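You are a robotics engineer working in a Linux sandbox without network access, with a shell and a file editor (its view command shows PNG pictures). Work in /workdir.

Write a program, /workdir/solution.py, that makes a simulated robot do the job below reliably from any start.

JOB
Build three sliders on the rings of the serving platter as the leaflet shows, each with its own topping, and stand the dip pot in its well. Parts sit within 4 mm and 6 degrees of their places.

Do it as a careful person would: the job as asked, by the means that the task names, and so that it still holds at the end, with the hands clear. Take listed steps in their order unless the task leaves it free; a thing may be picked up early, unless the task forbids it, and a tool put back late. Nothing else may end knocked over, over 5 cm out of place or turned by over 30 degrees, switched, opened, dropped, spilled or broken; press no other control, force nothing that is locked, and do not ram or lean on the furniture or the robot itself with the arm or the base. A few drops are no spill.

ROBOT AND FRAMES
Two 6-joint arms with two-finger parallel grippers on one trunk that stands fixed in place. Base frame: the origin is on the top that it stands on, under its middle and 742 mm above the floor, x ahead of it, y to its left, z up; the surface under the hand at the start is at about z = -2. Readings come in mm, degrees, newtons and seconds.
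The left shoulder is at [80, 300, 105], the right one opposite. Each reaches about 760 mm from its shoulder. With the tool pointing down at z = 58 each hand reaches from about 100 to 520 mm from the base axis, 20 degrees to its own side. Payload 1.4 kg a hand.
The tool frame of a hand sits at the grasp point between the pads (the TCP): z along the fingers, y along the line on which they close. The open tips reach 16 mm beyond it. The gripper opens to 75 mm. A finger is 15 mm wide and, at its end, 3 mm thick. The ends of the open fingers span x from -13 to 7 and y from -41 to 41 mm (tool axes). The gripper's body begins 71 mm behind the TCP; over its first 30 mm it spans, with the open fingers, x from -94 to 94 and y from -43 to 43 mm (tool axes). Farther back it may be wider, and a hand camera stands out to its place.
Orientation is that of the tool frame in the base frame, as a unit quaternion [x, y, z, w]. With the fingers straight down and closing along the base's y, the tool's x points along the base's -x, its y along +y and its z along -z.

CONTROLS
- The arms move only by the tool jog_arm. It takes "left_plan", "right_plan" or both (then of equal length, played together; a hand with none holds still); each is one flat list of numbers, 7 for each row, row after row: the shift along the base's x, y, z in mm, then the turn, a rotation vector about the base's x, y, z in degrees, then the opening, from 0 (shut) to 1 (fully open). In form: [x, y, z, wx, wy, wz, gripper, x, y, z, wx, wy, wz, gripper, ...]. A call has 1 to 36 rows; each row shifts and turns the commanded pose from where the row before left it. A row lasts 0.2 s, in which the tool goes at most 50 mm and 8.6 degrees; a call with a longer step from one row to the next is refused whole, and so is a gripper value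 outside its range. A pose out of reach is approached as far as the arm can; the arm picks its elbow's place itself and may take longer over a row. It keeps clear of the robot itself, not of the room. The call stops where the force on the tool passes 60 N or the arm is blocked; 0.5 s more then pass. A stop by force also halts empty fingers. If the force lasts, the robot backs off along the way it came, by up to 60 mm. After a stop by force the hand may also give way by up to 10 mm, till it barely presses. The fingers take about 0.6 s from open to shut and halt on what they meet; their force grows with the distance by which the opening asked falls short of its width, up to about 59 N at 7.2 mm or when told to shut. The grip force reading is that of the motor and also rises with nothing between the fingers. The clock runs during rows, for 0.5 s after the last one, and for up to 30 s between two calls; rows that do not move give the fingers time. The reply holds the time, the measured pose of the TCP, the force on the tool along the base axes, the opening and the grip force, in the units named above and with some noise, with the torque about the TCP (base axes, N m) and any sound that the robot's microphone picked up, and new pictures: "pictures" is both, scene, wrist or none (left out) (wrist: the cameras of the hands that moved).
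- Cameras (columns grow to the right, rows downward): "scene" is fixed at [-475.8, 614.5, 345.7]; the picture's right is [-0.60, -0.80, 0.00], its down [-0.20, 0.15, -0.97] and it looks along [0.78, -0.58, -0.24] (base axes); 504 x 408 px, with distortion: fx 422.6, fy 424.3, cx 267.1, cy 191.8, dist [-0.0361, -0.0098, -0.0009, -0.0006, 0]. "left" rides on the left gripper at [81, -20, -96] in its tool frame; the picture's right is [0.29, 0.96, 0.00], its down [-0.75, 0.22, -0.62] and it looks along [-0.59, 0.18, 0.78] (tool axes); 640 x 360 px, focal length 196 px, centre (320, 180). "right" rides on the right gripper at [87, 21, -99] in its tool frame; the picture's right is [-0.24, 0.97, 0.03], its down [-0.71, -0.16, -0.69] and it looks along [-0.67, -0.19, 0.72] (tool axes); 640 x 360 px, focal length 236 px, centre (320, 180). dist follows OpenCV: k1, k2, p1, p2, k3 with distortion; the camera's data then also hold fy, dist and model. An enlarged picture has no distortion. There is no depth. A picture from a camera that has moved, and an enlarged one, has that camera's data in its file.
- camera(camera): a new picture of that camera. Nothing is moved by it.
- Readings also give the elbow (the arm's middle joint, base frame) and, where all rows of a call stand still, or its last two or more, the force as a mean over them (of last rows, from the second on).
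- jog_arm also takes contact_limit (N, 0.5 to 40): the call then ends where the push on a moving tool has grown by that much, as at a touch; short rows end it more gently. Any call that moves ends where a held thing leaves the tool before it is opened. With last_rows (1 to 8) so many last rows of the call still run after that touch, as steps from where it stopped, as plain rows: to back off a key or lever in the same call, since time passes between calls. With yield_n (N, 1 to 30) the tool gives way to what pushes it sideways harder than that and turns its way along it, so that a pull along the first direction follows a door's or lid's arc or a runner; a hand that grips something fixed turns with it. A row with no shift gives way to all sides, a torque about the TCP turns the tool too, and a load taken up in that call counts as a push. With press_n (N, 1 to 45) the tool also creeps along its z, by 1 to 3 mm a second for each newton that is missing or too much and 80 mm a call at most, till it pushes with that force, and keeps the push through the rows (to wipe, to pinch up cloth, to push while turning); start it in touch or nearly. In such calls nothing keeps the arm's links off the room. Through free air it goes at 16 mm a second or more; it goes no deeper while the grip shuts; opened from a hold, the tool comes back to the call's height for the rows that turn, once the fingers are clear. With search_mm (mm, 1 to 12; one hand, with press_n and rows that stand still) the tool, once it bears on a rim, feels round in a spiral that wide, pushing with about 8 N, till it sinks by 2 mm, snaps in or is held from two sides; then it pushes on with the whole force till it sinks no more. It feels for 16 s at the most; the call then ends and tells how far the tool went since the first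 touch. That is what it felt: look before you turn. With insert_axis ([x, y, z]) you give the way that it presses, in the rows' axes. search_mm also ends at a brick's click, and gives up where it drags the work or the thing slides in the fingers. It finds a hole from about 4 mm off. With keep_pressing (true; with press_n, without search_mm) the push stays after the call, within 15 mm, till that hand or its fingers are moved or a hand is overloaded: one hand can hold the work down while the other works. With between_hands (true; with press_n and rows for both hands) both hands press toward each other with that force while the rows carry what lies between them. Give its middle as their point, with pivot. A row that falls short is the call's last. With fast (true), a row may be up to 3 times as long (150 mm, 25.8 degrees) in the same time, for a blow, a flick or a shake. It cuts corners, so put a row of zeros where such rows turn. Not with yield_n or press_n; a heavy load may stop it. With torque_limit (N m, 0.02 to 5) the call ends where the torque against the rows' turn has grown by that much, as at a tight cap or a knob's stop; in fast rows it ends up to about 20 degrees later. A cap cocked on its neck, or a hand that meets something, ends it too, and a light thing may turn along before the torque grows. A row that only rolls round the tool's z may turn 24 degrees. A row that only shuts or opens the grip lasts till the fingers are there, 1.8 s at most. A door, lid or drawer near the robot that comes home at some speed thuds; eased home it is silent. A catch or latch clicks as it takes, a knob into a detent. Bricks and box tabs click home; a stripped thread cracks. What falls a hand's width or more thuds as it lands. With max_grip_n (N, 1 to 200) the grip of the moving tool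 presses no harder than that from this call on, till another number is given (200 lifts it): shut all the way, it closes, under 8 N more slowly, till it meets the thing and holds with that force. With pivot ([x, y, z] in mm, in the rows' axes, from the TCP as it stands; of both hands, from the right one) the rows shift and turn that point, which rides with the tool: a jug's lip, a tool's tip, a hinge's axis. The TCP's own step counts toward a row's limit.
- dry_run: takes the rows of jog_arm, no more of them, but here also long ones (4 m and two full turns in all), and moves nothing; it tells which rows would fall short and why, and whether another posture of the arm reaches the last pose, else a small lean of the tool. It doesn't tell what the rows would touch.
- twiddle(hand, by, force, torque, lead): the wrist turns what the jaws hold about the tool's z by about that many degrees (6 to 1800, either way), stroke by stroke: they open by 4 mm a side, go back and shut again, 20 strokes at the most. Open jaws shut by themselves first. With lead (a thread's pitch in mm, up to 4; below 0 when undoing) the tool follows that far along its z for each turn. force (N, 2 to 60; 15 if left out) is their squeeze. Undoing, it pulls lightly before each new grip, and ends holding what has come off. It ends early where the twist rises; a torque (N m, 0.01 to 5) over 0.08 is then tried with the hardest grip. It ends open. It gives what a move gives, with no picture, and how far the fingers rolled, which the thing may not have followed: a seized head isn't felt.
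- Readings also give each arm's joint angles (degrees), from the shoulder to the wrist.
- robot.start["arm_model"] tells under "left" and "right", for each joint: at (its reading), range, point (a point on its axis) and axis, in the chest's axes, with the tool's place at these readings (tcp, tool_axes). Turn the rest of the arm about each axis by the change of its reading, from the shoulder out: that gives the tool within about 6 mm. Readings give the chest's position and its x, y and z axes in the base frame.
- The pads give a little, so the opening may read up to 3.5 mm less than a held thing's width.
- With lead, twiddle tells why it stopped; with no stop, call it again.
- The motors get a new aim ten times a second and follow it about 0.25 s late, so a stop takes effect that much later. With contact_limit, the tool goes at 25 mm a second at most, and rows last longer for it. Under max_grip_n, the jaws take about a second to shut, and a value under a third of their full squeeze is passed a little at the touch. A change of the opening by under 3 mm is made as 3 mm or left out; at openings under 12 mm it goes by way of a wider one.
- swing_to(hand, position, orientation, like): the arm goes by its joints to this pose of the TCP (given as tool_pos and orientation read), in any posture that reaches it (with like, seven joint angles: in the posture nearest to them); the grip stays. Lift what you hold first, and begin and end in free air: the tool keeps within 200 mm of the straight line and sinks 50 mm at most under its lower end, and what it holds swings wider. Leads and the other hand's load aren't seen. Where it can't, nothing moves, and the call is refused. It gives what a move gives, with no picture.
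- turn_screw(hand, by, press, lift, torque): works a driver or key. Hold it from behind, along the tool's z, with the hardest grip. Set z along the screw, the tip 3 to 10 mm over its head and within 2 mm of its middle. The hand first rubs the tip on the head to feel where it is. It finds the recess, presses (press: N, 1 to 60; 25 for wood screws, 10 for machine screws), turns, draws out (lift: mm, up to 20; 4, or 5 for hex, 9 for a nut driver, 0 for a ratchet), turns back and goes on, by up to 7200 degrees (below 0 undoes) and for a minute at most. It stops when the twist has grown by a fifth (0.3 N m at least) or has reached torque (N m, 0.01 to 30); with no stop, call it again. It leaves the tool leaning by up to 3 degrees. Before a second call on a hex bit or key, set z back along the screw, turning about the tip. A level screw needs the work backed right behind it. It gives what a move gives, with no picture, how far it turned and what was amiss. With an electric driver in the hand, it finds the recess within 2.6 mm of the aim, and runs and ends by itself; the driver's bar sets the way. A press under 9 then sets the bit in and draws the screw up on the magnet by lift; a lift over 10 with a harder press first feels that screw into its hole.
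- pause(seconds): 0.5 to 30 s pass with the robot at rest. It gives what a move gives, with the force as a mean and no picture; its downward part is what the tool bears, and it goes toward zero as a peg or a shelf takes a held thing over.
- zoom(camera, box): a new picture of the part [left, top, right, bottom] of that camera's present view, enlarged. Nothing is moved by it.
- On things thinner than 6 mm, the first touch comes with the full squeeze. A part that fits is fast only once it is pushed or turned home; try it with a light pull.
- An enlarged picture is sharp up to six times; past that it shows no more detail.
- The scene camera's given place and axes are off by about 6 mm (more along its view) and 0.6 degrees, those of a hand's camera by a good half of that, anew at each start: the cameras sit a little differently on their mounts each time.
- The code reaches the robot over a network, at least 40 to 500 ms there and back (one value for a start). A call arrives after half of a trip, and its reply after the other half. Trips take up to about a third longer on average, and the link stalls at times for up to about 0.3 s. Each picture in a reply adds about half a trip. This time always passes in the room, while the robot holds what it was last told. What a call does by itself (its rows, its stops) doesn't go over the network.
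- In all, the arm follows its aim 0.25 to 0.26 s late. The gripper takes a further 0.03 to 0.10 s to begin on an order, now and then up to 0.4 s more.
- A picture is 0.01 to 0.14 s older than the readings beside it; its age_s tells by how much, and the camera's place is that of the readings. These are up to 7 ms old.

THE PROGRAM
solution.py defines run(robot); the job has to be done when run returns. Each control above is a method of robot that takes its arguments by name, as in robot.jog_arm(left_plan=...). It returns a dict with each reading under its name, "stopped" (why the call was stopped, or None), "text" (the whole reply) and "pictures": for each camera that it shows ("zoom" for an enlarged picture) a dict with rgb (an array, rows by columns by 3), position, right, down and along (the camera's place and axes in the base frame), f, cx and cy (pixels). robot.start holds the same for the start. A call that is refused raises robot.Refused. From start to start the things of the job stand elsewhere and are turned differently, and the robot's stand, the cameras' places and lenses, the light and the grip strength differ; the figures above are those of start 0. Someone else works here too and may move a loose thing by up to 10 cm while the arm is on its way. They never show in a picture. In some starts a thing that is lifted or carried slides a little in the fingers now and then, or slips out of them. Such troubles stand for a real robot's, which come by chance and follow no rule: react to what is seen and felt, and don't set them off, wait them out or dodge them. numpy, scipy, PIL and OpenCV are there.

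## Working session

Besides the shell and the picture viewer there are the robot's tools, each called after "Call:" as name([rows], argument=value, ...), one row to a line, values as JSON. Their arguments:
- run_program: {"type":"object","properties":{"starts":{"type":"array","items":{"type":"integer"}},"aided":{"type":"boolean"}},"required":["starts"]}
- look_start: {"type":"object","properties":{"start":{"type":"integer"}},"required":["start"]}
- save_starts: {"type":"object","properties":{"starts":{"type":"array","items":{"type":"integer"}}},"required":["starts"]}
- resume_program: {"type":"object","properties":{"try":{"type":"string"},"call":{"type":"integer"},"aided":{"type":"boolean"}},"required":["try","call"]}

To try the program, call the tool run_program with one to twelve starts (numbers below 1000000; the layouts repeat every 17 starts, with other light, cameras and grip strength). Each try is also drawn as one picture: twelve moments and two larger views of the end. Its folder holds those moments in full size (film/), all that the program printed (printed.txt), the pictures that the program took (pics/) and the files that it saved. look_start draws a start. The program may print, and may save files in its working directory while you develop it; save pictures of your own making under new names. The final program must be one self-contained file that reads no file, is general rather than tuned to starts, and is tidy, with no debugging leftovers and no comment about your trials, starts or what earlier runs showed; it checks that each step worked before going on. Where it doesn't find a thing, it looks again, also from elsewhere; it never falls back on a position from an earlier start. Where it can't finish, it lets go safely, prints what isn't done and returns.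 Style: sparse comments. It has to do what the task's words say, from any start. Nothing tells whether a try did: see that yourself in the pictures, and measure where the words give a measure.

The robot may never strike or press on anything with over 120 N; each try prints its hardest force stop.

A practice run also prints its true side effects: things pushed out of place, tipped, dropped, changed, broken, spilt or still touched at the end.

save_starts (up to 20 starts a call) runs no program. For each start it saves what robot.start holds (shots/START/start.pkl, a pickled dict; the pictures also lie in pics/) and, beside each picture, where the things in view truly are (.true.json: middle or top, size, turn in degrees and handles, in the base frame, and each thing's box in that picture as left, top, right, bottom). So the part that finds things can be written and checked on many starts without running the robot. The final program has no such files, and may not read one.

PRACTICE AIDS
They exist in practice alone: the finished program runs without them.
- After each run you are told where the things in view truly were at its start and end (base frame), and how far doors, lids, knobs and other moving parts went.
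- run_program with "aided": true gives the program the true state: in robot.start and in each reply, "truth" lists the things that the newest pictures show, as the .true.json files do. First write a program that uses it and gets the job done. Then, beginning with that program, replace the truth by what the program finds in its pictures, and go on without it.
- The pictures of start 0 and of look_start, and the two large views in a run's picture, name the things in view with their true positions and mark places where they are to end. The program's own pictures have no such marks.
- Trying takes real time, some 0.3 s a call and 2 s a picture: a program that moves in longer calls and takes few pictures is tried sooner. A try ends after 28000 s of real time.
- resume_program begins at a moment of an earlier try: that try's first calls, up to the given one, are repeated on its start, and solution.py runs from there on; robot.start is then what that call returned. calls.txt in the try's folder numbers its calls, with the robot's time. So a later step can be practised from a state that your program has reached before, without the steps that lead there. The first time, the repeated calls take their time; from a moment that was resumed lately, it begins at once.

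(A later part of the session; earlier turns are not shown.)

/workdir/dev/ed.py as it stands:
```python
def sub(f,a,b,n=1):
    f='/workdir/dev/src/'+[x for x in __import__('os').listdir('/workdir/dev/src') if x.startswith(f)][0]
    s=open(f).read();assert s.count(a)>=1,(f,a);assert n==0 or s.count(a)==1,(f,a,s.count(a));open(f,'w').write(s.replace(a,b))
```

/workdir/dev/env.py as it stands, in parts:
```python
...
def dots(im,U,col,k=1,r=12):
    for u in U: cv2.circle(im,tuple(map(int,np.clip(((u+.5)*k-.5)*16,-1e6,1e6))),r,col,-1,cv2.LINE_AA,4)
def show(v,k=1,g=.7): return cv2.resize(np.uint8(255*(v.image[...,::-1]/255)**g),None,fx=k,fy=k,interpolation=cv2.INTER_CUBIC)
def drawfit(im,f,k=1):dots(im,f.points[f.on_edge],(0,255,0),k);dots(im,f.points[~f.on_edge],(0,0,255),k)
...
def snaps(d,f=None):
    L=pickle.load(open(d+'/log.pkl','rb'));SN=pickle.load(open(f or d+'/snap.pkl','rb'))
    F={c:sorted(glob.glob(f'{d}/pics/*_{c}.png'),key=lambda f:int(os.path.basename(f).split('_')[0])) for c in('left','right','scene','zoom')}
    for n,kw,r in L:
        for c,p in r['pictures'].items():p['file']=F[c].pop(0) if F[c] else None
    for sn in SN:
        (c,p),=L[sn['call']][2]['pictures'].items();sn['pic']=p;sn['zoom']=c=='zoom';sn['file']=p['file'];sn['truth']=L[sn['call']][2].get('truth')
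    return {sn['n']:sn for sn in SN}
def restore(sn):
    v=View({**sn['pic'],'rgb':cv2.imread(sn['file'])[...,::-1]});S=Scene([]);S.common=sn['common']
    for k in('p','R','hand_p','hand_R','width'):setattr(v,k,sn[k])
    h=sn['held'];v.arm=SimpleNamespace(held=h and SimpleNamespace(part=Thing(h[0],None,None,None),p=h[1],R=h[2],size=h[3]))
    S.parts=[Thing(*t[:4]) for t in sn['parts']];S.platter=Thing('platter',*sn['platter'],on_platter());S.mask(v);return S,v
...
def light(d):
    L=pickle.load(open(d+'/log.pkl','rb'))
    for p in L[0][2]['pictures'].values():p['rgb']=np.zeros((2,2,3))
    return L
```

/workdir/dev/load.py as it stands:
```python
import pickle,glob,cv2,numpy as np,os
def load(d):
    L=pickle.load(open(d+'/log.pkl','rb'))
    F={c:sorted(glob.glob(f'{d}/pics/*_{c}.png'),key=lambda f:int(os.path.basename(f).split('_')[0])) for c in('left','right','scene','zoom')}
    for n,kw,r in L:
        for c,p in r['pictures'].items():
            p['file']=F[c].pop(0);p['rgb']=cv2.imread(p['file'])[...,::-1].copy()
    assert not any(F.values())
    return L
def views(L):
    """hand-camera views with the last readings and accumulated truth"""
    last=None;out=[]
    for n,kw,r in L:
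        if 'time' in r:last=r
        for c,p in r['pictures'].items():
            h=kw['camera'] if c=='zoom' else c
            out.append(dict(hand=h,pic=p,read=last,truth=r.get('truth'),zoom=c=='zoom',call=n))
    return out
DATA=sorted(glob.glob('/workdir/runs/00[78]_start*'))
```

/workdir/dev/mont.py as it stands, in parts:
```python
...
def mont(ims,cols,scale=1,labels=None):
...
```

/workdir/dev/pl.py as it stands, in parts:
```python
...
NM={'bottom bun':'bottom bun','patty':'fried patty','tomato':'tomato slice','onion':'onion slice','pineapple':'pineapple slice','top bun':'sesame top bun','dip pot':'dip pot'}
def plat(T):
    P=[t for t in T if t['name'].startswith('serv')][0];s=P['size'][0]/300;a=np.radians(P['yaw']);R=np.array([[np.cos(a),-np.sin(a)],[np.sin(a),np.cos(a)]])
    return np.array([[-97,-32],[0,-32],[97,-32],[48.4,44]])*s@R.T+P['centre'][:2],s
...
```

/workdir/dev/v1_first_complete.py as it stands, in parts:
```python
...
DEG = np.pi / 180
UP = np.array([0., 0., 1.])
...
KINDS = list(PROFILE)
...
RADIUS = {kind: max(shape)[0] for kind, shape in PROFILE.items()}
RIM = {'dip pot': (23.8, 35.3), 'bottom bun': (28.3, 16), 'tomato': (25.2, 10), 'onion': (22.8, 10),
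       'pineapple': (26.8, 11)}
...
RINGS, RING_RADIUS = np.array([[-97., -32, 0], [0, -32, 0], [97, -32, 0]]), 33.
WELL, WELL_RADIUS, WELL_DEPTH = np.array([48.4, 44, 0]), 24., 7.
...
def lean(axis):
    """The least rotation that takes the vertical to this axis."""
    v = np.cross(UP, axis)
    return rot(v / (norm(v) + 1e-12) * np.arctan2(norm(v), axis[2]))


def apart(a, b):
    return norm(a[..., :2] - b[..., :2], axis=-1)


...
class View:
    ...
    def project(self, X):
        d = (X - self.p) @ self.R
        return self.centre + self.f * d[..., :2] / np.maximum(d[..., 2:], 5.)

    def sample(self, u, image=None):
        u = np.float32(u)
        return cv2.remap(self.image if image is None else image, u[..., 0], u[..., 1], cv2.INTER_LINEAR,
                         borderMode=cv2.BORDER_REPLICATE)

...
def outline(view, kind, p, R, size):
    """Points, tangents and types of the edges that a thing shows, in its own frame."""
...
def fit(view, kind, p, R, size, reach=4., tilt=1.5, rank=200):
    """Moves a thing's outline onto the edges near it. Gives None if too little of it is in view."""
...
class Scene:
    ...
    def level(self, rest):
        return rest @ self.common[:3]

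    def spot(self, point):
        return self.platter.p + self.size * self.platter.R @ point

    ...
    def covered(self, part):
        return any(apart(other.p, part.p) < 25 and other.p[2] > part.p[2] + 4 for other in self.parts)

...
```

View /workdir/dev/m1.png

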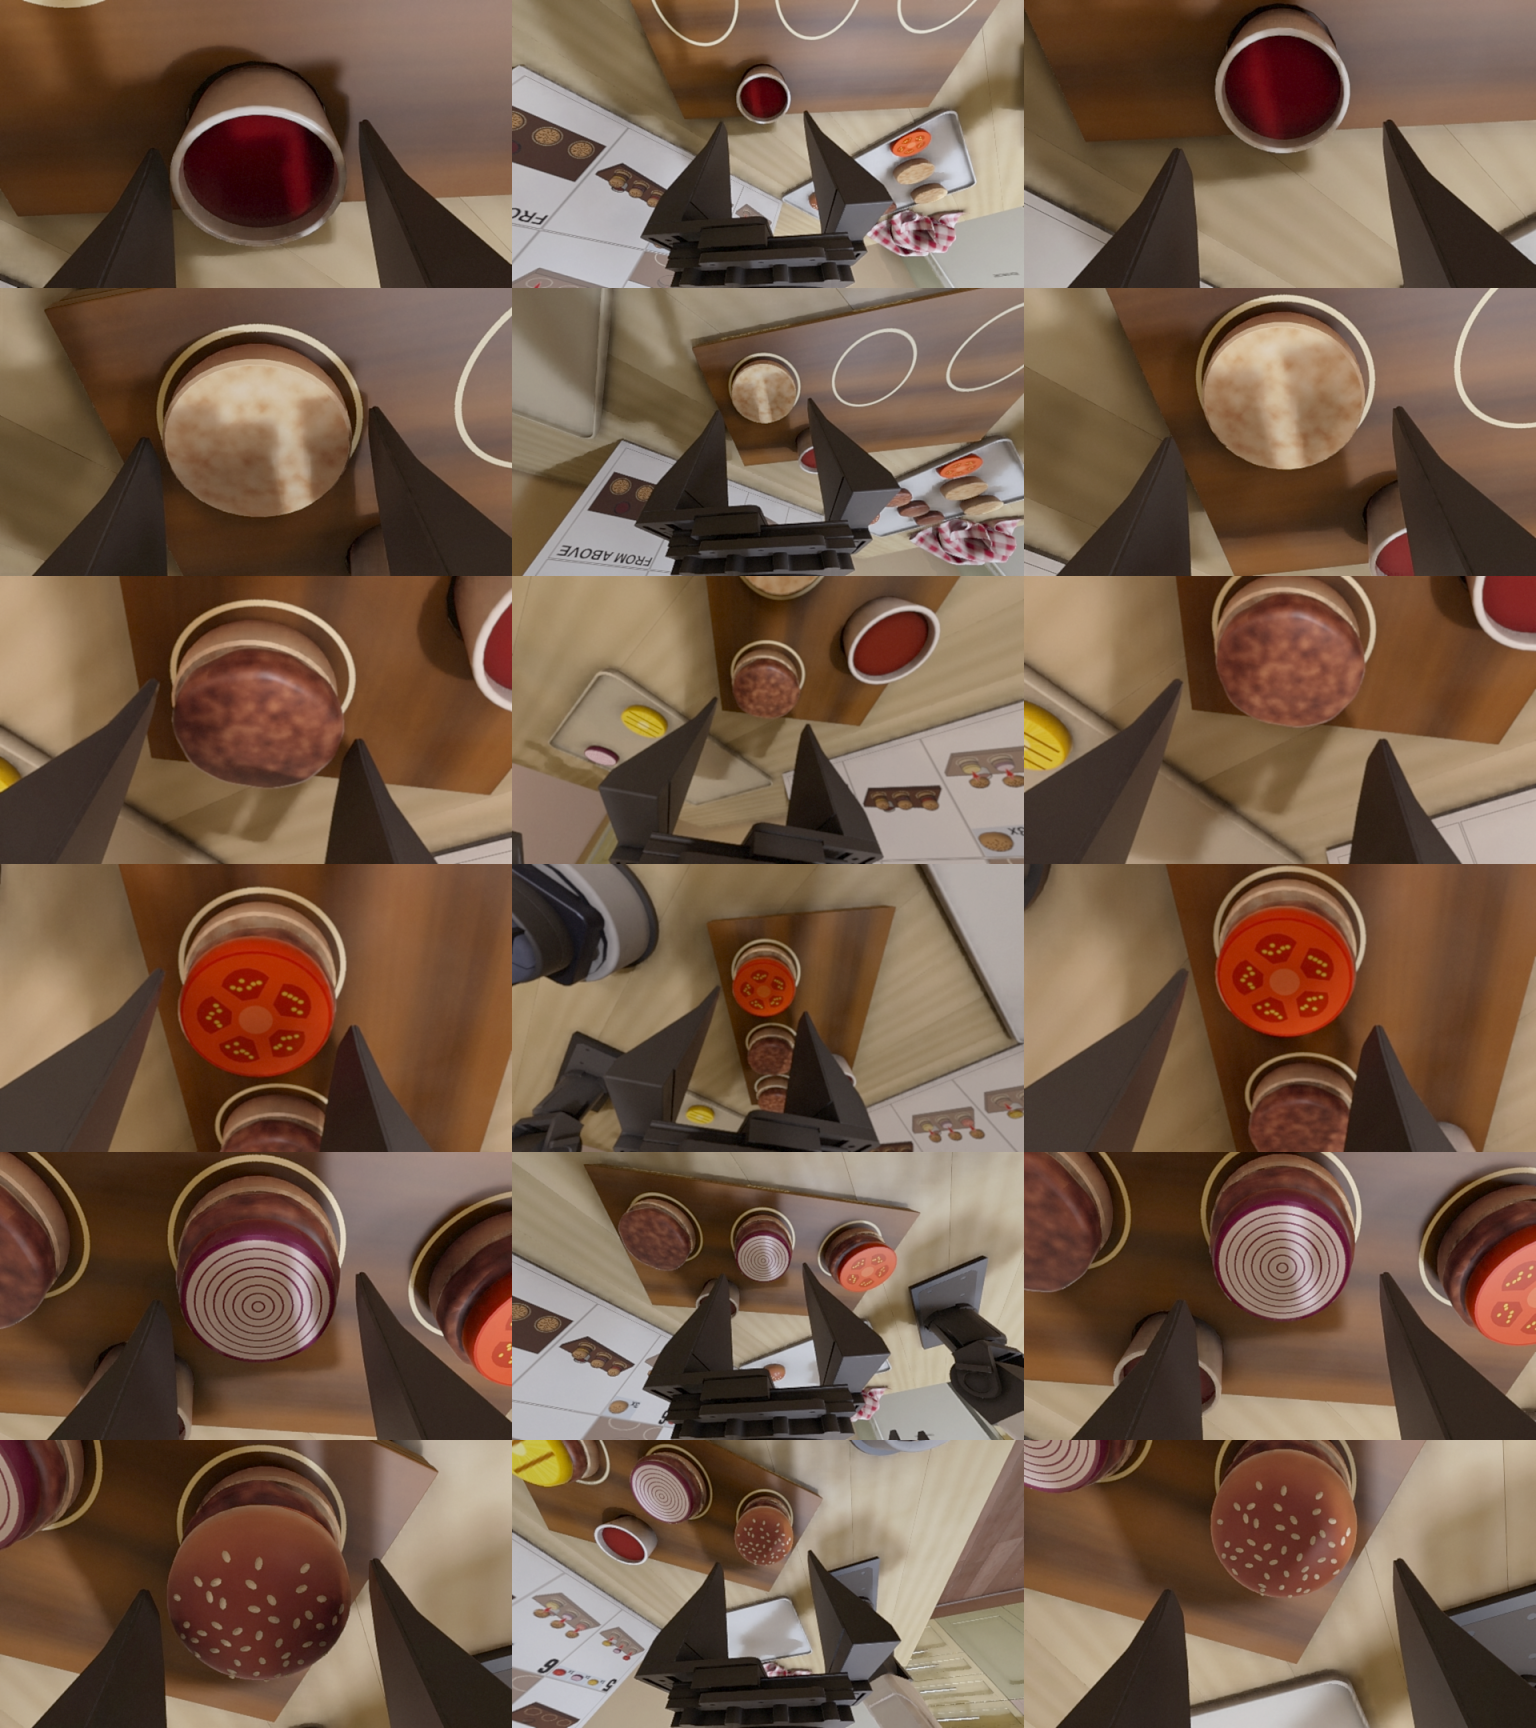

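```bash
cd /workdir; export OMP_NUM_THREADS=1 OPENBLAS_NUM_THREADS=1; cat > /tmp/e.py <<'E'
import sys;sys.path.insert(0,'/workdir/dev')
from ed import sub
sub('b','''def fit(view, kind, p, R, size, reach=4., tilt=1.5, rank=200):
    """Moves a thing's outline onto the edges near it. Gives None if too little of it is in view."""
    p0, R0 = p, R
    ray = (p - view.p) / norm(p - view.p)
    prior = np.eye(6) / (tilt * DEG) ** 2
    prior[:3, :3] = inv(np.eye(3) + np.outer(ray, ray)) / reach ** 2
''','''def fit(view, kind, p, R, size, reach=4., tilt=1.5, rank=200, keep_height=False):
    """Moves a thing's outline onto the edges near it. Gives None if too little of it is in view."""
    p0, R0 = p, R
    axes, depth = (np.eye(3), 0.2) if keep_height else (lean(p - view.p), reach)
    prior = np.eye(6) / (tilt * DEG) ** 2
    prior[:3, :3] = axes / np.array([reach, reach, 1.4 * depth]) ** 2 @ axes.T
''')
sub('b','np.linspace(-reach, reach, 7)), -1).reshape(-1, 3) @ lean(ray).T','np.linspace(-depth, depth, 7)), -1).reshape(-1, 3) @ axes.T')
E
python3 /tmp/e.py; cat > dev/t21.py <<'E'
from env import *
from pl import plat,NM
allr={};ims=[]
for d in sys.argv[1:]:
    SN=snaps(d);G,s=plat(SN[min(SN)]['truth'] if any(t['name'].startswith('serv') for t in SN[min(SN)]['truth']) else light(d)[0][2]['truth'])
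    T=SN[max(SN)-1]['truth'];P=[t for t in T if t['name'].startswith('serv')][0]
    print(d,'s',round(s,3),'z',[(t['name'][:3],round((t['centre'][2]-P['centre'][2])/s-9,1)) for t in T if t['name'] in NM.values()])
    for n in sorted(SN):
        if n+3 in SN and SN[n]['held'] and not SN[n+1]['held']:
            kind=SN[n]['held'][0];g=min(G,key=lambda g:norm(g-SN[n]['hand_p'][:2]));y=SN[n]['hand_R'][:2,1];y=y/norm(y);A=np.array([[-y[1],y[0]],y])
            t=min([t for t in SN[n+2]['truth'] if t['name']==NM[kind]],key=lambda t:norm(t['centre'][:2]-g));e=A@(t['centre'][:2]-g)
            if norm(e)>20:continue
            out=[]
            for k in (1,2,3):
                S,v=restore(SN[n+k]);part=S.parts[-1];spot=min([S.spot(q) for q in [*RINGS,WELL]],key=lambda q:apart(q,part.p));p=np.r_[spot[:2],S.level(part.rest)]
                i=3+2*KINDS.index(kind);size=S.size+S.common[i]+S.common[i+1]*norm(p-v.p)/v.f/RADIUS[kind]
                f=fit(v,kind,p,np.eye(3),size,8.,.3,200,True);m=A@(f.p-p)[:2]
                out.append('%5.1f %5.1f m%.2f'%(*(m-e),f.match));allr.setdefault((kind,k),[]).append(m-e)
            print('%4d %-10s true %5.1f %5.1f | err'%(n,kind,*e),' | '.join(out))
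for k,v in allr.items():print(k,np.mean(v,0),np.std(v,0))
E
python3 dev/t21.py runs/019_start[0-3]
```

```text
runs/019_start0 s 0.93 z [('bot', 8.2), ('fri', 23.3), ('tom', 35.1), ('ses', 53.4), ('bot', 8.2), ('fri', 23.3), ('oni', 35.1), ('ses', 54.4), ('bot', 8.2), ('fri', 23.3), ('pin', 35.1), ('ses', 55.5), ('dip', 12.5)]
  19 dip pot    true  -3.1   0.8 | err  -1.0  -2.1 m0.88 |   0.5  -0.6 m0.87 |   0.2  -0.9 m0.88
  31 bottom bun true  -0.5   3.0 | err   7.8  -3.9 m0.60 |   4.0  -6.4 m0.60 |   4.5  -7.1 m0.55
  43 bottom bun true  -0.9   0.2 | err   0.8   0.1 m0.80 |   5.1  -2.1 m0.61 |   5.8   0.3 m0.55
  55 bottom bun true   0.5  -0.9 | err   6.8  -0.4 m0.67 |   0.6   0.8 m0.86 |   0.8   0.9 m0.86
  67 patty      true  -1.1   0.9 | err   1.8  -0.9 m0.97 |   2.0  -1.4 m0.99 |   2.0  -1.0 m1.00
  79 patty      true  -1.7  -0.9 | err   0.5   1.1 m1.00 |   0.3   1.1 m0.90 |   0.2   1.1 m1.00
  91 patty      true  -0.1   0.8 | err   0.8  -0.4 m1.00 |   0.6  -0.7 m0.96 |   0.2  -0.7 m1.00
 103 tomato     true   2.7   2.3 | err  -0.7  -1.0 m0.99 |  -1.0  -0.8 m1.00 |  -0.7  -0.8 m1.00
 115 onion      true   0.7  -0.5 | err  -0.6   0.6 m0.99 |  -0.4   0.8 m0.96 |  -0.6   0.7 m0.99
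 127 pineapple  true  -0.8  -1.2 | err   1.6   1.1 m0.99 |   1.9   1.7 m0.65 |   1.4   1.2 m0.98
 139 top bun    true  -0.3  -1.3 | err   1.6   0.7 m0.92 |   2.2   0.2 m0.90 |   1.1   0.5 m0.97
 151 top bun    true   1.1   0.9 | err   0.5   0.2 m0.99 |   0.8   0.6 m0.86 |   0.1  -0.8 m0.90
 163 top bun    true  -0.2  -0.4 | err   1.8   0.3 m0.96 |   1.8   0.2 m0.88 |   1.6   0.5 m0.93
runs/019_start1 s 1.017 z [('bot', 7.7), ('fri', 22.5), ('tom', 34.3), ('ses', 54.0), ('bot', 7.7), ('fri', 22.5), ('oni', 35.3), ('ses', 54.0), ('bot', 7.7), ('fri', 22.5), ('pin', 35.3), ('ses', 54.9), ('dip', 11.7)]
  19 dip pot    true  -1.7  -0.6 | err   0.1  -0.3 m0.96 |  -0.5   0.6 m0.90 |  -0.0  -0.4 m0.95
  31 bottom bun true   2.4  -0.6 | err  -0.7   0.5 m0.84 |  -0.9   0.8 m0.85 |  -1.1   0.3 m0.86
  43 bottom bun true   0.5  -0.2 | err  -0.2  -0.1 m0.85 |  -0.7  -0.3 m0.76 |  -0.3  -0.2 m0.83
  55 bottom bun true   2.3  -0.7 | err  -1.1  -0.3 m0.84 |  -1.4   0.0 m0.83 |  -1.2  -0.1 m0.84
  67 patty      true   0.1  -0.3 | err   1.2  -0.2 m0.96 |   2.3   0.2 m0.79 |   1.6   0.2 m0.96
  79 patty      true   0.1  -1.5 | err   0.2   0.2 m0.99 |   0.1   0.2 m0.72 |   0.2   0.5 m0.92
  91 patty      true   0.1  -0.5 | err  -1.1   0.5 m1.00 |  -0.9   0.9 m0.72 |  -1.1   0.8 m0.96
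 103 tomato     true   3.6  -1.2 | err  -1.3  -0.1 m1.00 |  -1.5   0.1 m0.69 |  -1.4   0.2 m0.99
 115 onion      true   1.2   0.9 | err  -0.2  -0.1 m1.00 |  -0.2  -0.0 m0.96 |  -0.3  -0.0 m1.00
 127 pineapple  true  -0.4  -0.5 | err  -0.1   0.3 m1.00 |  -1.1   0.4 m0.95 |  -0.4   0.4 m0.99
 139 top bun    true  -0.8   0.7 | err   2.3  -1.0 m0.92 |   2.7  -0.9 m0.81 |   2.1  -1.0 m0.99
 151 top bun    true  -0.3  -0.6 | err   0.6  -0.2 m0.94 |  -1.1  -0.3 m0.86 |   0.4  -0.6 m0.96
 163 top bun    true   1.7  -1.3 | err   0.6   1.0 m0.93 |  -0.8   0.4 m0.89 |  -0.8   1.1 m0.95
runs/019_start2 s 0.97 z [('bot', 7.5), ('fri', 23.0), ('tom', 34.3), ('ses', 54.9), ('bot', 7.5), ('fri', 21.9), ('oni', 34.3), ('ses', 52.9), ('bot', 7.5), ('fri', 23.0), ('pin', 35.3), ('ses', 53.9), ('dip', 11.6)]
  19 dip pot    true  -1.1  -1.8 | err  -0.7   1.9 m0.99 |  -1.0   1.1 m0.99 |  -0.9   1.1 m0.99
  31 bottom bun true   4.6  -0.1 | err  -1.0   1.7 m0.98 |  -0.6   1.6 m0.95 |  -1.0   1.8 m0.96
  43 bottom bun true   0.8   2.3 | err   0.5  -1.1 m0.82 |   0.2  -0.8 m0.83 |   0.6  -1.0 m0.82
  55 bottom bun true   7.0  -0.9 | err   1.3   0.0 m0.98 |   1.5   0.2 m0.97 |   1.8  -0.1 m1.00
  67 patty      true   3.6  -0.2 | err  -1.3   1.3 m0.83 |  -1.7   1.1 m0.96 |  -1.2   1.0 m0.99
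  79 patty      true   0.3  -0.8 | err   0.5   0.6 m0.94 |   0.7  -0.1 m0.96 |   1.1   0.0 m0.96
  91 patty      true   2.2  -1.1 | err  -0.9  -0.4 m0.96 |  -0.8  -0.2 m0.97 |  -1.3   1.3 m0.99
 103 tomato     true   4.1   1.2 | err   0.8  -0.0 m1.00 |   1.0  -1.0 m1.00 |   1.6  -0.5 m0.99
 115 onion      true   1.7   0.8 | err  -1.0   0.1 m0.99 |  -0.8   0.1 m0.95 |  -1.0   0.1 m0.98
 127 pineapple  true   1.6  -0.3 | err  -1.0   1.6 m0.98 |  -1.8   1.7 m0.95 |  -1.2   1.5 m0.99
 139 top bun    true   2.7  -1.2 | err  -0.8   1.4 m0.94 |   0.7   2.5 m0.94 |  -0.9   1.3 m0.99
 151 top bun    true   3.2   0.8 | err   0.5  -0.2 m0.93 |   1.2  -0.4 m0.94 |  -0.2  -0.2 m0.93
 163 top bun    true   3.4  -0.4 | err  -0.2  -0.1 m0.96 |   0.7  -0.3 m0.96 |   0.2  -0.8 m0.93
runs/019_start3 s 1.027 z [('bot', 7.6), ('fri', 22.2), ('tom', 34.8), ('ses', 54.3), ('bot', 7.6), ('fri', 22.2), ('oni', 34.8), ('ses', 53.3), ('bot', 7.6), ('fri', 22.2), ('pin', 34.8), ('ses', 53.3), ('dip', 11.5)]
  19 dip pot    true  -0.5   0.2 | err  -1.2  -0.7 m0.95 |  -1.3  -0.6 m0.97 |  -1.1  -0.8 m0.98
  31 bottom bun true   3.4  -0.7 | err   2.0   2.5 m0.94 |   1.4   2.5 m0.77 |   1.1   2.0 m0.97
  43 bottom bun true   3.8   0.2 | err   1.8   0.8 m1.00 |   1.5  -0.0 m0.76 |   1.2   1.1 m0.99
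  55 bottom bun true   3.0   0.5 | err   2.2  -0.5 m0.96 |   2.0   0.3 m0.73 |   2.1  -0.8 m0.81
  67 patty      true   1.4  -0.7 | err   0.1   0.6 m1.00 |  -0.2   1.0 m0.97 |  -0.4   1.0 m1.00
  79 patty      true  -0.3   0.1 | err  -0.1   0.2 m0.99 |   0.3  -0.2 m0.96 |  -0.2  -0.6 m1.00
  91 patty      true  -0.6   0.7 | err   0.1  -1.0 m0.96 |   0.8  -1.4 m0.97 |   0.4  -1.1 m1.00
 103 pineapple  true  -1.0   1.7 | err   1.4  -0.3 m0.91 |   0.6  -0.9 m0.87 |   1.4  -0.5 m0.90
 122 onion      true   1.9  -0.3 | err  -0.8   0.7 m1.00 |   0.1   0.7 m0.92 |  -0.7   0.5 m1.00
 134 tomato     true   4.4  -0.7 | err   0.2   1.8 m0.99 |   0.0   1.5 m1.00 |  -0.2   2.0 m1.00
 146 top bun    true   4.5   0.4 | err   2.3   0.2 m0.93 |   1.8  -0.3 m0.92 |   1.0   0.3 m0.98
 158 top bun    true   8.6   1.9 | err  -0.2  -0.3 m0.99 |  -0.2  -0.6 m0.82 |  -0.1  -0.4 m0.99
 182 top bun    true   0.4  -0.7 | err   0.8   1.3 m0.99 |   0.8   2.9 m0.81 |   1.1   2.2 m1.00
('dip pot', 1) [-0.67 -0.32] [0.5  1.44]
('dip pot', 2) [-0.56  0.1 ] [0.68 0.74]
('dip pot', 3) [-0.46 -0.27] [0.53 0.8 ]
('bottom bun', 1) [ 1.68 -0.06] [2.76 1.48]
('bottom bun', 2) [ 1.04 -0.29] [1.9  2.15]
('bottom bun', 3) [ 1.19 -0.24] [2.07 2.26]
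('patty', 1) [0.16 0.13] [0.89 0.7 ]
('patty', 2) [0.3  0.04] [1.07 0.86]
('patty', 3) [0.12 0.22] [1.03 0.84]
('tomato', 1) [-0.23  0.15] [0.79 1.02]
('tomato', 2) [-0.37 -0.03] [0.98 0.97]
('tomato', 3) [-0.2   0.21] [1.1  1.09]
('onion', 1) [-0.64  0.34] [0.3  0.36]
('onion', 2) [-0.34  0.36] [0.32 0.35]
('onion', 3) [-0.63  0.32] [0.27 0.29]
('pineapple', 1) [0.45 0.68] [1.08 0.7 ]
('pineapple', 2) [-0.1   0.69] [1.45 1.08]
('pineapple', 3) [0.3  0.66] [1.13 0.8 ]
('top bun', 1) [0.81 0.29] [0.95 0.69]
('top bun', 2) [0.88 0.35] [1.11 1.13]
('top bun', 3) [0.46 0.18] [0.89 0.95]
```

```bash
cd /workdir; export OMP_NUM_THREADS=1 OPENBLAS_NUM_THREADS=1; cat > dev/t22.py <<'E'
from env import *
ims=[]
for a in sys.argv[1:]:
    if '_' in a:SN=snaps('runs/'+a);continue
    S,v=restore(SN[int(a)]);part=S.parts[-1];kind=part.kind;spot=min([S.spot(q) for q in [*RINGS,WELL]],key=lambda q:apart(q,part.p));p=np.r_[spot[:2],S.level(part.rest)]
    i=3+2*KINDS.index(kind);size=S.size+S.common[i]+S.common[i+1]*norm(p-v.p)/v.f/RADIUS[kind];print(S.size,size,S.common[i:i+2])
    f=fit(v,kind,p,np.eye(3),size,8.,.3,200,True);im=show(v,2,1);drawfit(im,f,2);P=outline(v,kind,p,np.eye(3),size)[0];dots(im,v.project(p+size*P),(255,0,0),2)
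    c=np.int32(v.project(p+8*UP)*2);ims.append(im[max(0,c[1]-300):c[1]+300,max(0,c[0]-320):c[0]+320])
cv2.imwrite('dev/m1.png',mont(ims,3,.8))
E
python3 dev/t22.py 019_start0 32 34 46 019_start1 32 34 019_start2 34
```

```text
0.9390336010773637 0.9073570905804247 [-0.04  0.45]
0.9393837841778973 0.9085611171209179 [-0.04  0.45]
0.9392676053961586 0.9137244284951108 [-0.03  0.28]
1.0324835996361816 1.0210837989206982 [-0.01 -0.25]
1.0321163125809585 1.02016483003678 [-0.01 -0.25]
0.978613346744801 0.9727800329569551 [-0.   -0.37]
```

View /workdir/dev/m1.png

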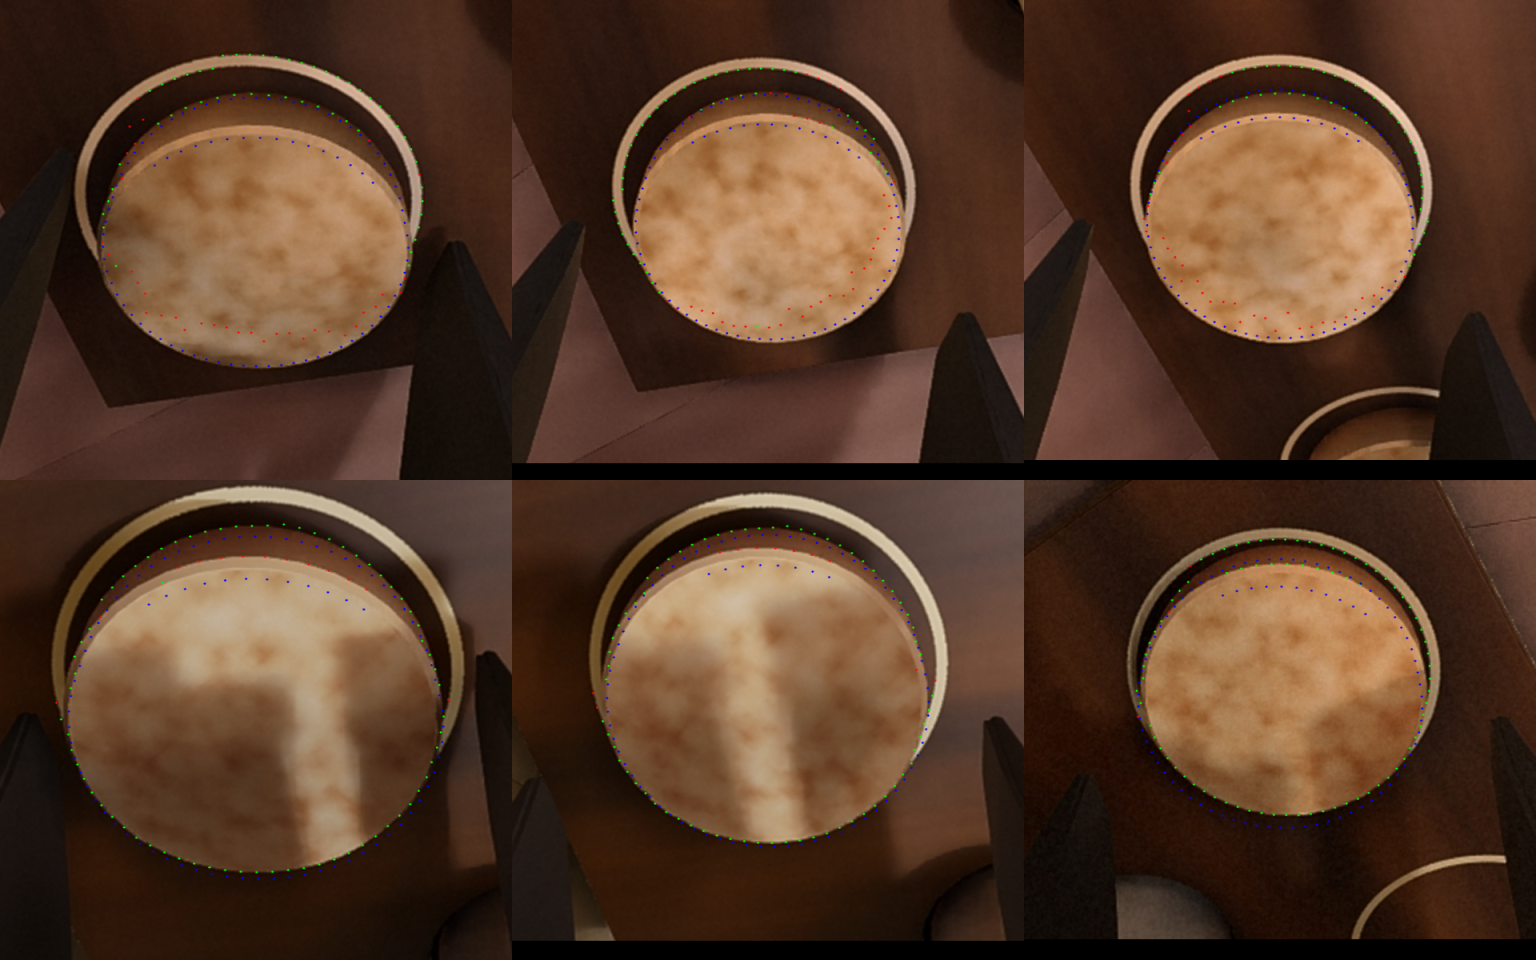

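```bash
cd /workdir; export OMP_NUM_THREADS=1 OPENBLAS_NUM_THREADS=1; cat > /tmp/e.py <<'E'
import sys;sys.path.insert(0,'/workdir/dev')
from ed import sub
sub('b','''    axes, depth = (np.eye(3), 0.2) if keep_height else (lean(p - view.p), reach)
    prior = np.eye(6) / (tilt * DEG) ** 2
    prior[:3, :3] = axes / np.array([reach, reach, 1.4 * depth]) ** 2 @ axes.T
''','''    axes, depth = lean(p - view.p), reach
    if keep_height:
        axes[:, :2], depth = np.eye(3, 2), 2.5
    prior = np.eye(6) / (tilt * DEG) ** 2
    prior[:3, :3] = inv(axes * np.array([reach, reach, 1.4 * depth]) ** 2 @ axes.T)
''')
E
python3 /tmp/e.py; cat > dev/t23.py <<'E'
# edge profiles around each kind's outline, in open-grip close pictures, by sector
from env import *
import collections
acc=collections.defaultdict(list);sz=collections.defaultdict(list)
RIM0=dict(RIM)
for d in sys.argv[1:]:
    SN=snaps(d);s=[t for t in light(d)[0][2]['truth'] if t['name'].startswith('serv')][0]['size'][0]/300
    for n,sn in SN.items():
        if not sn['zoom'] or sn['held'] or (n+1 in SN and SN[n+1]['held']):continue
        S,v=restore(sn);t=min([t for t in S.parts if not S.covered(t)],key=lambda t:apart(t.p,v.hand_p));kind=t.kind
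        if kind=='bottom bun':RIM.pop(kind,None)
        f=fit(v,kind,t.p,t.R,S.size,3.,.3,200,True)
        if f.match<.9:continue
        where='tray' if t.rest is not None and t.rest[1] else 'plat'
        sz[kind,where].append(S.size*norm(t.p-v.p)/norm(f.p-v.p)/S.size if t.rest is None else (v.p[2]-t.p[2])/(v.p[2]-f.p[2]))
        if kind=='bottom bun':
            eye=(v.p-f.p)[:2];a=np.arctan2(eye[1],eye[0])+np.linspace(-.6,.6,25);Z=np.arange(9,19,.25)
            X=f.p+S.size*np.stack(np.broadcast_arrays(29*np.cos(a)[None],29*np.sin(a)[None],Z[:,None]),-1)
            g=np.log(v.sample(v.project(X)).mean(1).sum(1)+30);acc[kind,where].append(np.gradient(g))
for k,v in acc.items():print(k);print(np.c_[Z,np.mean(np.abs(v),0)*100].T);print([Z[np.argmax(x)] for x in v])
for k,v in sorted(sz.items()):print(k,len(v),'%.3f +- %.3f'%(np.mean(v),np.std(v)))
E
python3 dev/t23.py runs/019_start[0-3] | sed 's/np.float64//g'
```

```text
('bottom bun', 'tray')
[[ 9.    9.25  9.5   9.75 10.   10.25 10.5  10.75 11.   11.25 11.5  11.75 12.   12.25 12.5  12.75 13.   13.25 13.5  13.75 14.   14.25 14.5  14.75 15.   15.25 15.5  15.75 16.   16.25 16.5  16.75
  17.   17.25 17.5  17.75 18.   18.25 18.5  18.75]
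 [ 1.    0.91  0.83  0.85  0.87  0.85  0.85  0.86  0.82  0.85  0.91  0.91  0.85  0.79  0.73  0.65  0.57  0.45  0.52  1.23  3.04  6.82 11.13 11.35  7.09  2.85  0.8   0.58  0.4   0.3   0.58  0.61
   0.62  1.08  1.54  1.6   1.37  1.06  0.77  0.63]]
[(14.5), (14.75), (14.5), (14.75), (14.5), (14.75), (14.5), (15.0), (14.75), (14.5), (14.5), (14.25), (14.5), (14.5), (14.5), (14.5), (14.5), (14.5), (14.75), (14.75), (14.75), (14.5), (14.75)]
('bottom bun', 'plat')
[[ 9.    9.25  9.5   9.75 10.   10.25 10.5  10.75 11.   11.25 11.5  11.75 12.   12.25 12.5  12.75 13.   13.25 13.5  13.75 14.   14.25 14.5  14.75 15.   15.25 15.5  15.75 16.   16.25 16.5  16.75
  17.   17.25 17.5  17.75 18.   18.25 18.5  18.75]
 [ 1.29  1.23  1.16  1.16  1.13  1.11  1.1   1.08  1.19  1.27  1.34  1.3   1.13  0.99  0.99  1.15  1.47  2.17  3.39  5.11  6.73  7.45  7.42  5.65  2.83  1.17  0.52  0.86  1.28  1.94  2.84  2.81
   2.42  2.4   2.33  1.92  1.41  0.97  0.68  0.66]]
[(14.5), (14.0), (14.5), (14.0), (11.75), (14.25), (14.0), (14.0), (14.25), (14.0), (14.25), (14.0), (16.5), (17.25), (14.0), (14.0), (14.5), (16.75), (14.75), (14.75), (16.25), (17.0)]
('bottom bun', 'plat') 22 0.994 +- 0.010
('bottom bun', 'tray') 23 0.987 +- 0.005
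('dip pot', 'plat') 6 0.995 +- 0.002
('dip pot', 'tray') 7 0.991 +- 0.006
('onion', 'plat') 10 0.978 +- 0.005
('onion', 'tray') 8 0.981 +- 0.005
('patty', 'plat') 23 1.002 +- 0.007
('patty', 'tray') 24 0.999 +- 0.007
('pineapple', 'plat') 8 0.984 +- 0.008
('pineapple', 'tray') 8 0.979 +- 0.002
('tomato', 'plat') 8 0.989 +- 0.004
('tomato', 'tray') 8 0.987 +- 0.006
('top bun', 'plat') 26 0.989 +- 0.006
('top bun', 'tray') 22 0.995 +- 0.006
```

```bash
cd /workdir; awk '/PLAN tomato/,/placed/' runs/019_start0/out.txt | grep -v settle | cut -c1-170; echo; awk '/look 148 /,/look 160 /' runs/019_start3/out.txt | grep -v settle| cut -c1-170; echo;  awk '/look 107 /,/look 114 /' runs/019_start3/out.txt | grep -v settle| cut -c1-170; grep -h width runs/019_start*/out.txt | awk 'NR%2==0' | sort | awk '{printf "%s; ", $0}' | sed 's/ *width//g'
```

```text
PLAN tomato 0 right [ 269.2 -282.1    5.5] tilt 0 turn 40 cost 0.8 None
      travel [207.5 403.2 145. ] [-0.3  1.1  2.1] 64.0
      travel [ 267.8 -283.5   60. ] [-3.4  1.1  1.2] 61.0
   look 95 False ['oni', 'top', 'tom', 'pin'] absent [] [-0.3 -0.1  0.1] 0.9422
   look 96 True ['tom'] absent [] [-0.2  0.5  0.1] 0.9427
   look 97 True ['tom'] absent [] [-0.2  0.3  0.1] 0.9429
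   width tomato -6.9 4.1
   width tomato -6.9 4.3
   look 98 True ['tom'] absent [] [0.  0.  0.1] 0.943
   held [-4.7 -0.2 19.1] [-1.5 -0.2  4. ]
   look 99 True [] absent [] [0. 0. 0.] 0.943
   held [-5.1 -0.5 19.6] raw [-2.8 -0.8  3.7] [  7.9  -5.8 -16.9] [0.88, 1.0] 41.8
      travel [ 271.1 -285.1   81.7] [-0.4  0.9 -0.2] 41.8
   !! None [('right hand out of reach, approached as far as the arm can', 'row 19 (row 19: joint 4 at its end (1 is at the shoulder); short by 19.0 mm and 1.0 degrees)')]
      travel [174.8  72.2  85.6] [ 40.5 -38.2   0.1] 41.8
   !! None [('right hand out of reach, approached as far as the arm can', 'row 1 (row 1: joint 4 at its end (1 is at the shoulder); short by 6.0 mm and 1.0 degrees)')]
      travel [174.8  72.2  85.6] [ 33.3 -34.7  -1. ] 41.8
   !! None [('right hand out of reach, approached as far as the arm can', 'row 1 (row 1: joint 4 at its end (1 is at the shoulder); short by 18.0 mm and 1.0 degrees)')]
      travel [174.8  72.2  85.6] [ 29.7 -30.6  -1.7] 41.8
   look 100 False ['pla'] absent [] [0.3 0.6 0.1] 0.9431
   look 101 True ['pla'] absent [] [0.3 0.3 0.1] 0.9432
   held [-5.  -0.5 19.4] raw [-1.2 -0.4  1.5] [ 11.   -0.8 -22.4] [0.86, 1.0] 41.8
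   look 102 False ['pla'] absent [] [-0.1  0.   0. ] 0.9432
   look 103 True ['pla'] absent [] [-0.1  0.   0. ] 0.9433
   held [-5.7 -0.8 20.1] raw [-2.7 -0.9  3.2] [ 15.   -5.4 -26.4] [0.88, 1.0] 41.8
   look 104 True ['pla'] absent [] [-0.5  0.5 -0. ] 0.9432
   !! None [('right hand out of reach, approached as far as the arm can', 'row 3 (row 3: joint 4 at its end (1 is at the shoulder); short by 11.0 mm and 0.0 degrees)')]
   !! None [('right hand out of reach, approached as far as the arm can', 'row 1 (row 1: joint 4 at its end (1 is at the shoulder); short by 7.0 mm and 0.0 degrees)')]
   !! None [('right hand out of reach, approached as far as the arm can', 'row 1 (row 1: joint 4 at its end (1 is at the shoulder); short by 6.0 mm and 0.0 degrees)')]
   look 105 False ['pla'] absent [] [-0.4 -0.1 -0.3] 0.9434
   look 106 True ['pla'] absent [] [-0.3  0.  -0.2] 0.9435
   placed tomato [ 0.  -0.1 -0. ]

   look 148 False ['pla'] absent [] [-0.1 -0.1  0. ] 1.0353
   look 149 True [] absent [] [0. 0. 0.] 1.0353
   placed top bun [-0.  -0.  -0.1]
PLAN top bun 1 right [ 383.3 -542.     3. ] tilt 10 turn -20 cost 0.7 None
      travel [ 381.2 -538.9  118.8] [-0.1 -0.4  2.8] 72.4
      travel [ 381.2 -538.9   64.5] [-1.9  1.1  1. ] 72.4
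   look 150 False ['top'] absent [] [0.1 0.5 0.2] 1.0353
   look 151 True ['top'] absent [] [-0.3 -0.4 -0.1] 1.0353
   look 152 True ['top'] absent [] [-0.2 -0.3 -0. ] 1.0353
   width top bun -6.4 1.7
   width top bun -6.4 1.9
   look 153 True ['top'] absent [] [-0.  -0.   0.2] 1.0353
   held [-0.4  0.2 19.6] [-0.3 -0.1  1.7]
   look 154 True [] absent [] [0. 0. 0.] 1.0353
   held [-0.2  0.1 19.7] raw [-1.  -0.2  1. ] [ 0.3 -2.5  0. ] [0.98, 0.95] 53.6
      travel [ 383.7 -540.2   93.9] [-1.6  0.9  0.8] 50.0
      travel [ 383.4 -205.8   98.9] [-0.3 -1.3  1.4] 47.9
   look 155 False ['top', 'pla'] absent [] [-0.  -0.8 -0.1] 1.0352
   look 156 True [] absent [] [0. 0. 0.] 1.0352
   held [-7.   0.2 35.5] raw [-6.7  0.1 15.8] [-10.  -15.1  -5.9] [0.75, 0.95] 47.9
   look 157 False ['top', 'pla'] absent [] [0.5 0.4 0.2] 1.0352
   look 158 True ['pla'] absent [] [ 0.5  0.4 -0.1] 1.0352
   held [-6.4  0.4 35.1] raw [-6.1  0.3 15.3] [ -9.7 -13.2  -6.3] [0.97, 0.98] 47.9
   look 159 True ['pla'] absent [] [0.5 1.  0.1] 1.0352
   !! None [('right hand out of reach, approached as far as the arm can', 'row 3 (row 3: joint 4 at its end (1 is at the shoulder); short by 8.0 mm and 0.0 degrees)')]
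   !! None [('right hand out of reach, approached as far as the arm can', 'row 2 (row 2: joint 4 at its end (1 is at the shoulder); short by 14.0 mm and 0.0 degrees)')]
   !! None [('right hand out of reach, approached as far as the arm can', 'row 2 (row 2: joint 4 at its end (1 is at the shoulder); short by 12.0 mm and 1.0 degrees)')]
   look 160 False ['top', 'pla'] absent [] [0.3 0.9 0.2] 1.0352

   look 107 False ['oni', 'top', 'top'] absent [] [-0.1  0.3 -0. ] 1.0356
   look 108 True ['oni'] absent [] [0.  0.6 0.2] 1.0356
   look 109 True ['oni'] absent [] [-0.   0.3  0.1] 1.0356
   width onion -1.4 2.5
   width onion -1.4 1.8
   look 110 True ['oni'] absent [] [ 0. -0.  0.] 1.0356
   held [-3.1  0.  17.8] [-0.9 -0.1  1.5]
   !! stopped in row 3 (right hand): the held thing left the tool; the commanded pose is now the measured one []
   look 111 True ['top'] absent [] [ 0.4 -0.3 -0.3] 1.0355
   held part not seen 33.8
      travel [ 275.5 -623.1   43.6] [-0.2 -0.8 -1.4] 64.1
      travel [ 228.4 -441.4  140. ] [ 1.3 -0.4  0.8] 64.1
   look 112 False ['top', 'top', 'pla'] absent [] [-0.5 -1.1  0. ] 1.0347
      travel [ 322.7 -422.6  140. ] [-1.3 -0.4 -0. ] 64.1
   look 113 False ['top', 'pla'] absent [] [ 0.  -0.5  0. ] 1.0345
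   found onion [ 276.4 -634.6   -5.1] [-0.  0.  1.]
PLAN onion 1 right [ 276.4 -634.6   -5.1] tilt 0 turn -30 cost 0.5 None
      travel [ 276.3 -631.9   61.3] [-1.5  2.9  2.3] 64.1
      travel [ 276.3 -631.9   49.3] [ 0.4 -0.6  1.4] 64.1
   look 114 False ['top', 'oni'] absent [] [-0.5  0.   0.3] 1.0346
 bottom bun -10.2 5.5; bottom bun -3.7 1.3; bottom bun -4.2 1.9; bottom bun -4.3 1.0; bottom bun -5.0 1.4; bottom bun -6.5 1.5; bottom bun -6.9 1.2; bottom bun -6.9 1.5; bottom bun -7.8 1.7; bottom bun -8.0 3.7; bottom bun -8.7 1.5; bottom bun -9.6 2.5; dip pot -1.3 11.5; dip pot -1.7 10.8; dip pot -1.9 8.9; dip pot -2.0 9.5; onion -0.5 4.0; onion -0.9 6.5; onion -1.0 7.2; onion -1.3 4.0; onion -1.4 1.8; patty -0.3 5.3; patty -0.3 6.3; patty -0.7 5.4; patty -0.7 5.7; patty 0.2 5.1; patty 0.3 6.1; patty 0.4 5.6; patty 0.5 5.5; patty 0.5 6.0; patty 0.6 5.7; patty 0.7 5.4; patty 0.7 5.4; pineapple -0.8 7.1; pineapple -1.3 6.0; pineapple -1.6 6.2; pineapple -1.6 6.3; tomato -10.2 3.4; tomato -5.9 2.6; tomato -6.9 4.3; tomato -8.3 3.5; top bun -3.7 1.2; top bun -4.9 1.1; top bun -6.0 1.3; top bun -6.4 1.1; top bun -6.4 1.9; top bun -6.9 2.1; top bun -7.4 1.7; top bun -7.4 2.8; top bun -7.8 1.8; top bun -7.9 3.0; top bun -8.1 2.1; top bun -8.8 1.6; top bun -8.8 1.7; 
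```

```bash
cd /workdir; export OMP_NUM_THREADS=1 OPENBLAS_NUM_THREADS=1; cp -r dev/src dev/src_bak2; cat > /tmp/e.py <<'E'
import sys;sys.path.insert(0,'/workdir/dev')
from ed import sub
sub('a',"'bottom bun': (28.3, 16), 'tomato': (25.2, 10), 'onion': (22.8, 10),\n       'pineapple': (26.8, 11)}","'bottom bun': (29, 14.4), 'tomato': (25.2, 10), 'onion': (22.6, 10),\n       'pineapple': (26.5, 11)}")
sub('a',"[(24.8, 0), (26.8, 2), (27.3, 5), (27.3, 9), (26.8, 12), (24.8, 14)]","[(25, 0), (27.1, 2), (27.6, 5), (27.6, 9), (27.1, 12), (25, 14)]")
sub('a',"[(24, 0), (25, 2), (25, 8), (24, 10)]","[(23.8, 0), (24.8, 2), (24.8, 8), (23.8, 10)]")
sub('a',"[(26.8, 0), (27.5, 1.5), (27.5, 9.5), (26.8, 11)]","[(26.5, 0), (27.2, 1.5), (27.2, 9.5), (26.5, 11)]")
sub('b','''    prior[:3, :3] = inv(axes * np.array([reach, reach, 1.4 * depth]) ** 2 @ axes.T)
''','''    prior[:3, :3] = inv(axes * np.array([reach, reach, 1.4 * depth]) ** 2 @ axes.T)
    prior[3:, 3:] += 1e6 * np.outer(R[:, 2], R[:, 2]) * (kind != 'platter')
''')
E
python3 /tmp/e.py; for r in 016 017 018; do python3 dev/pl.py runs/${r}_start1 2>&1 | head -4; done; cat > dev/t24.py <<'E'
from env import *
from pl import NM
for d in sys.argv[1:]:
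    SN=snaps(d)
    for n,sn in SN.items():
        if sn['held']:continue
        S,v=restore(sn)
        for t in S.parts:
            if t.kind=='dip pot' and norm(t.p-v.p)<200:
                T=[x for x in sn['truth'] if x['name']=='dip pot']
                f=fit(v,t.kind,t.p,np.eye(3),S.size,6.,10.)
                if f:print(d[5:],n,sn['zoom'],'true tilt',T and T[0]['tilt'],'fit',f.R[:2,2]/DEG,'dz %.1f m %.2f s %.2f'%(f.p[2]-t.p[2],f.match,f.shown))
        if n>30:break
E
python3 dev/t24.py runs/01[678]_start1 runs/019_start[0-3]
```

```text
Traceback (most recent call last):
  File "/workdir/dev/pl.py", line 9, in <module>
    L=pickle.load(open(d+'/log.pkl','rb'));SN=pickle.load(open(d+'/snap.pkl','rb'));G,s=plat(L[0][2]['truth']);print(d,'size ratio %.3f'%(SN[-1]['common'][2]/s))
                                                                                                                                          ~~^^^^
Traceback (most recent call last):
  File "/workdir/dev/pl.py", line 9, in <module>
    L=pickle.load(open(d+'/log.pkl','rb'));SN=pickle.load(open(d+'/snap.pkl','rb'));G,s=plat(L[0][2]['truth']);print(d,'size ratio %.3f'%(SN[-1]['common'][2]/s))
                                                                                                                                          ~~^^^^
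Traceback (most recent call last):
  File "/workdir/dev/pl.py", line 9, in <module>
    L=pickle.load(open(d+'/log.pkl','rb'));SN=pickle.load(open(d+'/snap.pkl','rb'));G,s=plat(L[0][2]['truth']);print(d,'size ratio %.3f'%(SN[-1]['common'][2]/s))
                                                                                                                                          ~~^^^^
019_start0 11 False true tilt 0 fit [0.55 0.09] dz -1.5 m 0.86 s 1.00
019_start0 12 True true tilt 0 fit [0.21 0.09] dz -1.6 m 0.86 s 1.00
019_start0 13 True true tilt 0 fit [0.31 0.08] dz -1.3 m 0.92 s 1.00
019_start0 14 True true tilt 0 fit [ 0.38 -0.02] dz -1.1 m 0.90 s 0.83
019_start0 20 True true tilt 0 fit [-1.37  0.31] dz -3.0 m 0.78 s 1.00
019_start0 21 False true tilt 0 fit [1.04 0.52] dz -0.6 m 0.83 s 1.00
019_start0 22 True true tilt 0 fit [0.22 0.13] dz -1.5 m 0.88 s 0.84
019_start0 32 True true tilt 0 fit [0.81 0.24] dz 1.6 m 0.97 s 0.27
019_start1 11 False true tilt 0 fit [1.11 0.15] dz -2.9 m 0.90 s 1.00
019_start1 12 True true tilt 0 fit [ 0.36 -0.13] dz -2.1 m 0.98 s 1.00
019_start1 13 True true tilt 0 fit [ 0.39 -0.06] dz -1.6 m 0.99 s 1.00
019_start1 14 True true tilt 0 fit [ 0.38 -0.01] dz -1.2 m 0.99 s 0.78
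019_start1 20 True true tilt 0 fit [-0.33  0.11] dz -0.3 m 0.94 s 0.96
019_start1 21 False true tilt 0 fit [ 2.25 -0.18] dz 1.1 m 0.89 s 1.00
019_start1 22 True true tilt 0 fit [-0.33  0.15] dz -0.9 m 0.94 s 1.00
019_start2 11 False true tilt 0 fit [-0.44 -0.62] dz -0.4 m 0.98 s 1.00
019_start2 12 True true tilt 0 fit [-0.29 -0.19] dz -0.2 m 0.99 s 1.00
019_start2 13 True true tilt 0 fit [-0.23 -0.16] dz 0.4 m 0.98 s 0.97
019_start2 14 True true tilt 0 fit [-0.25 -0.15] dz 0.1 m 1.00 s 0.79
019_start2 20 True true tilt 0 fit [0.25 0.37] dz -0.6 m 0.99 s 0.98
019_start3 11 False true tilt 0 fit [ 1.26 -0.49] dz -2.3 m 0.94 s 1.00
019_start3 12 True true tilt 0 fit [ 0.52 -0.15] dz -1.9 m 0.99 s 1.00
019_start3 13 True true tilt 0 fit [ 0.45 -0.26] dz -1.4 m 0.95 s 1.00
019_start3 14 True true tilt 0 fit [ 0.45 -0.26] dz -1.3 m 0.99 s 0.78
019_start3 20 True true tilt 0 fit [0.14 0.16] dz -0.8 m 0.98 s 0.98
019_start3 21 False true tilt 0 fit [0.2  0.15] dz -0.8 m 0.97 s 1.00
019_start3 22 True true tilt 0 fit [0.15 0.26] dz -1.3 m 0.98 s 0.92
```

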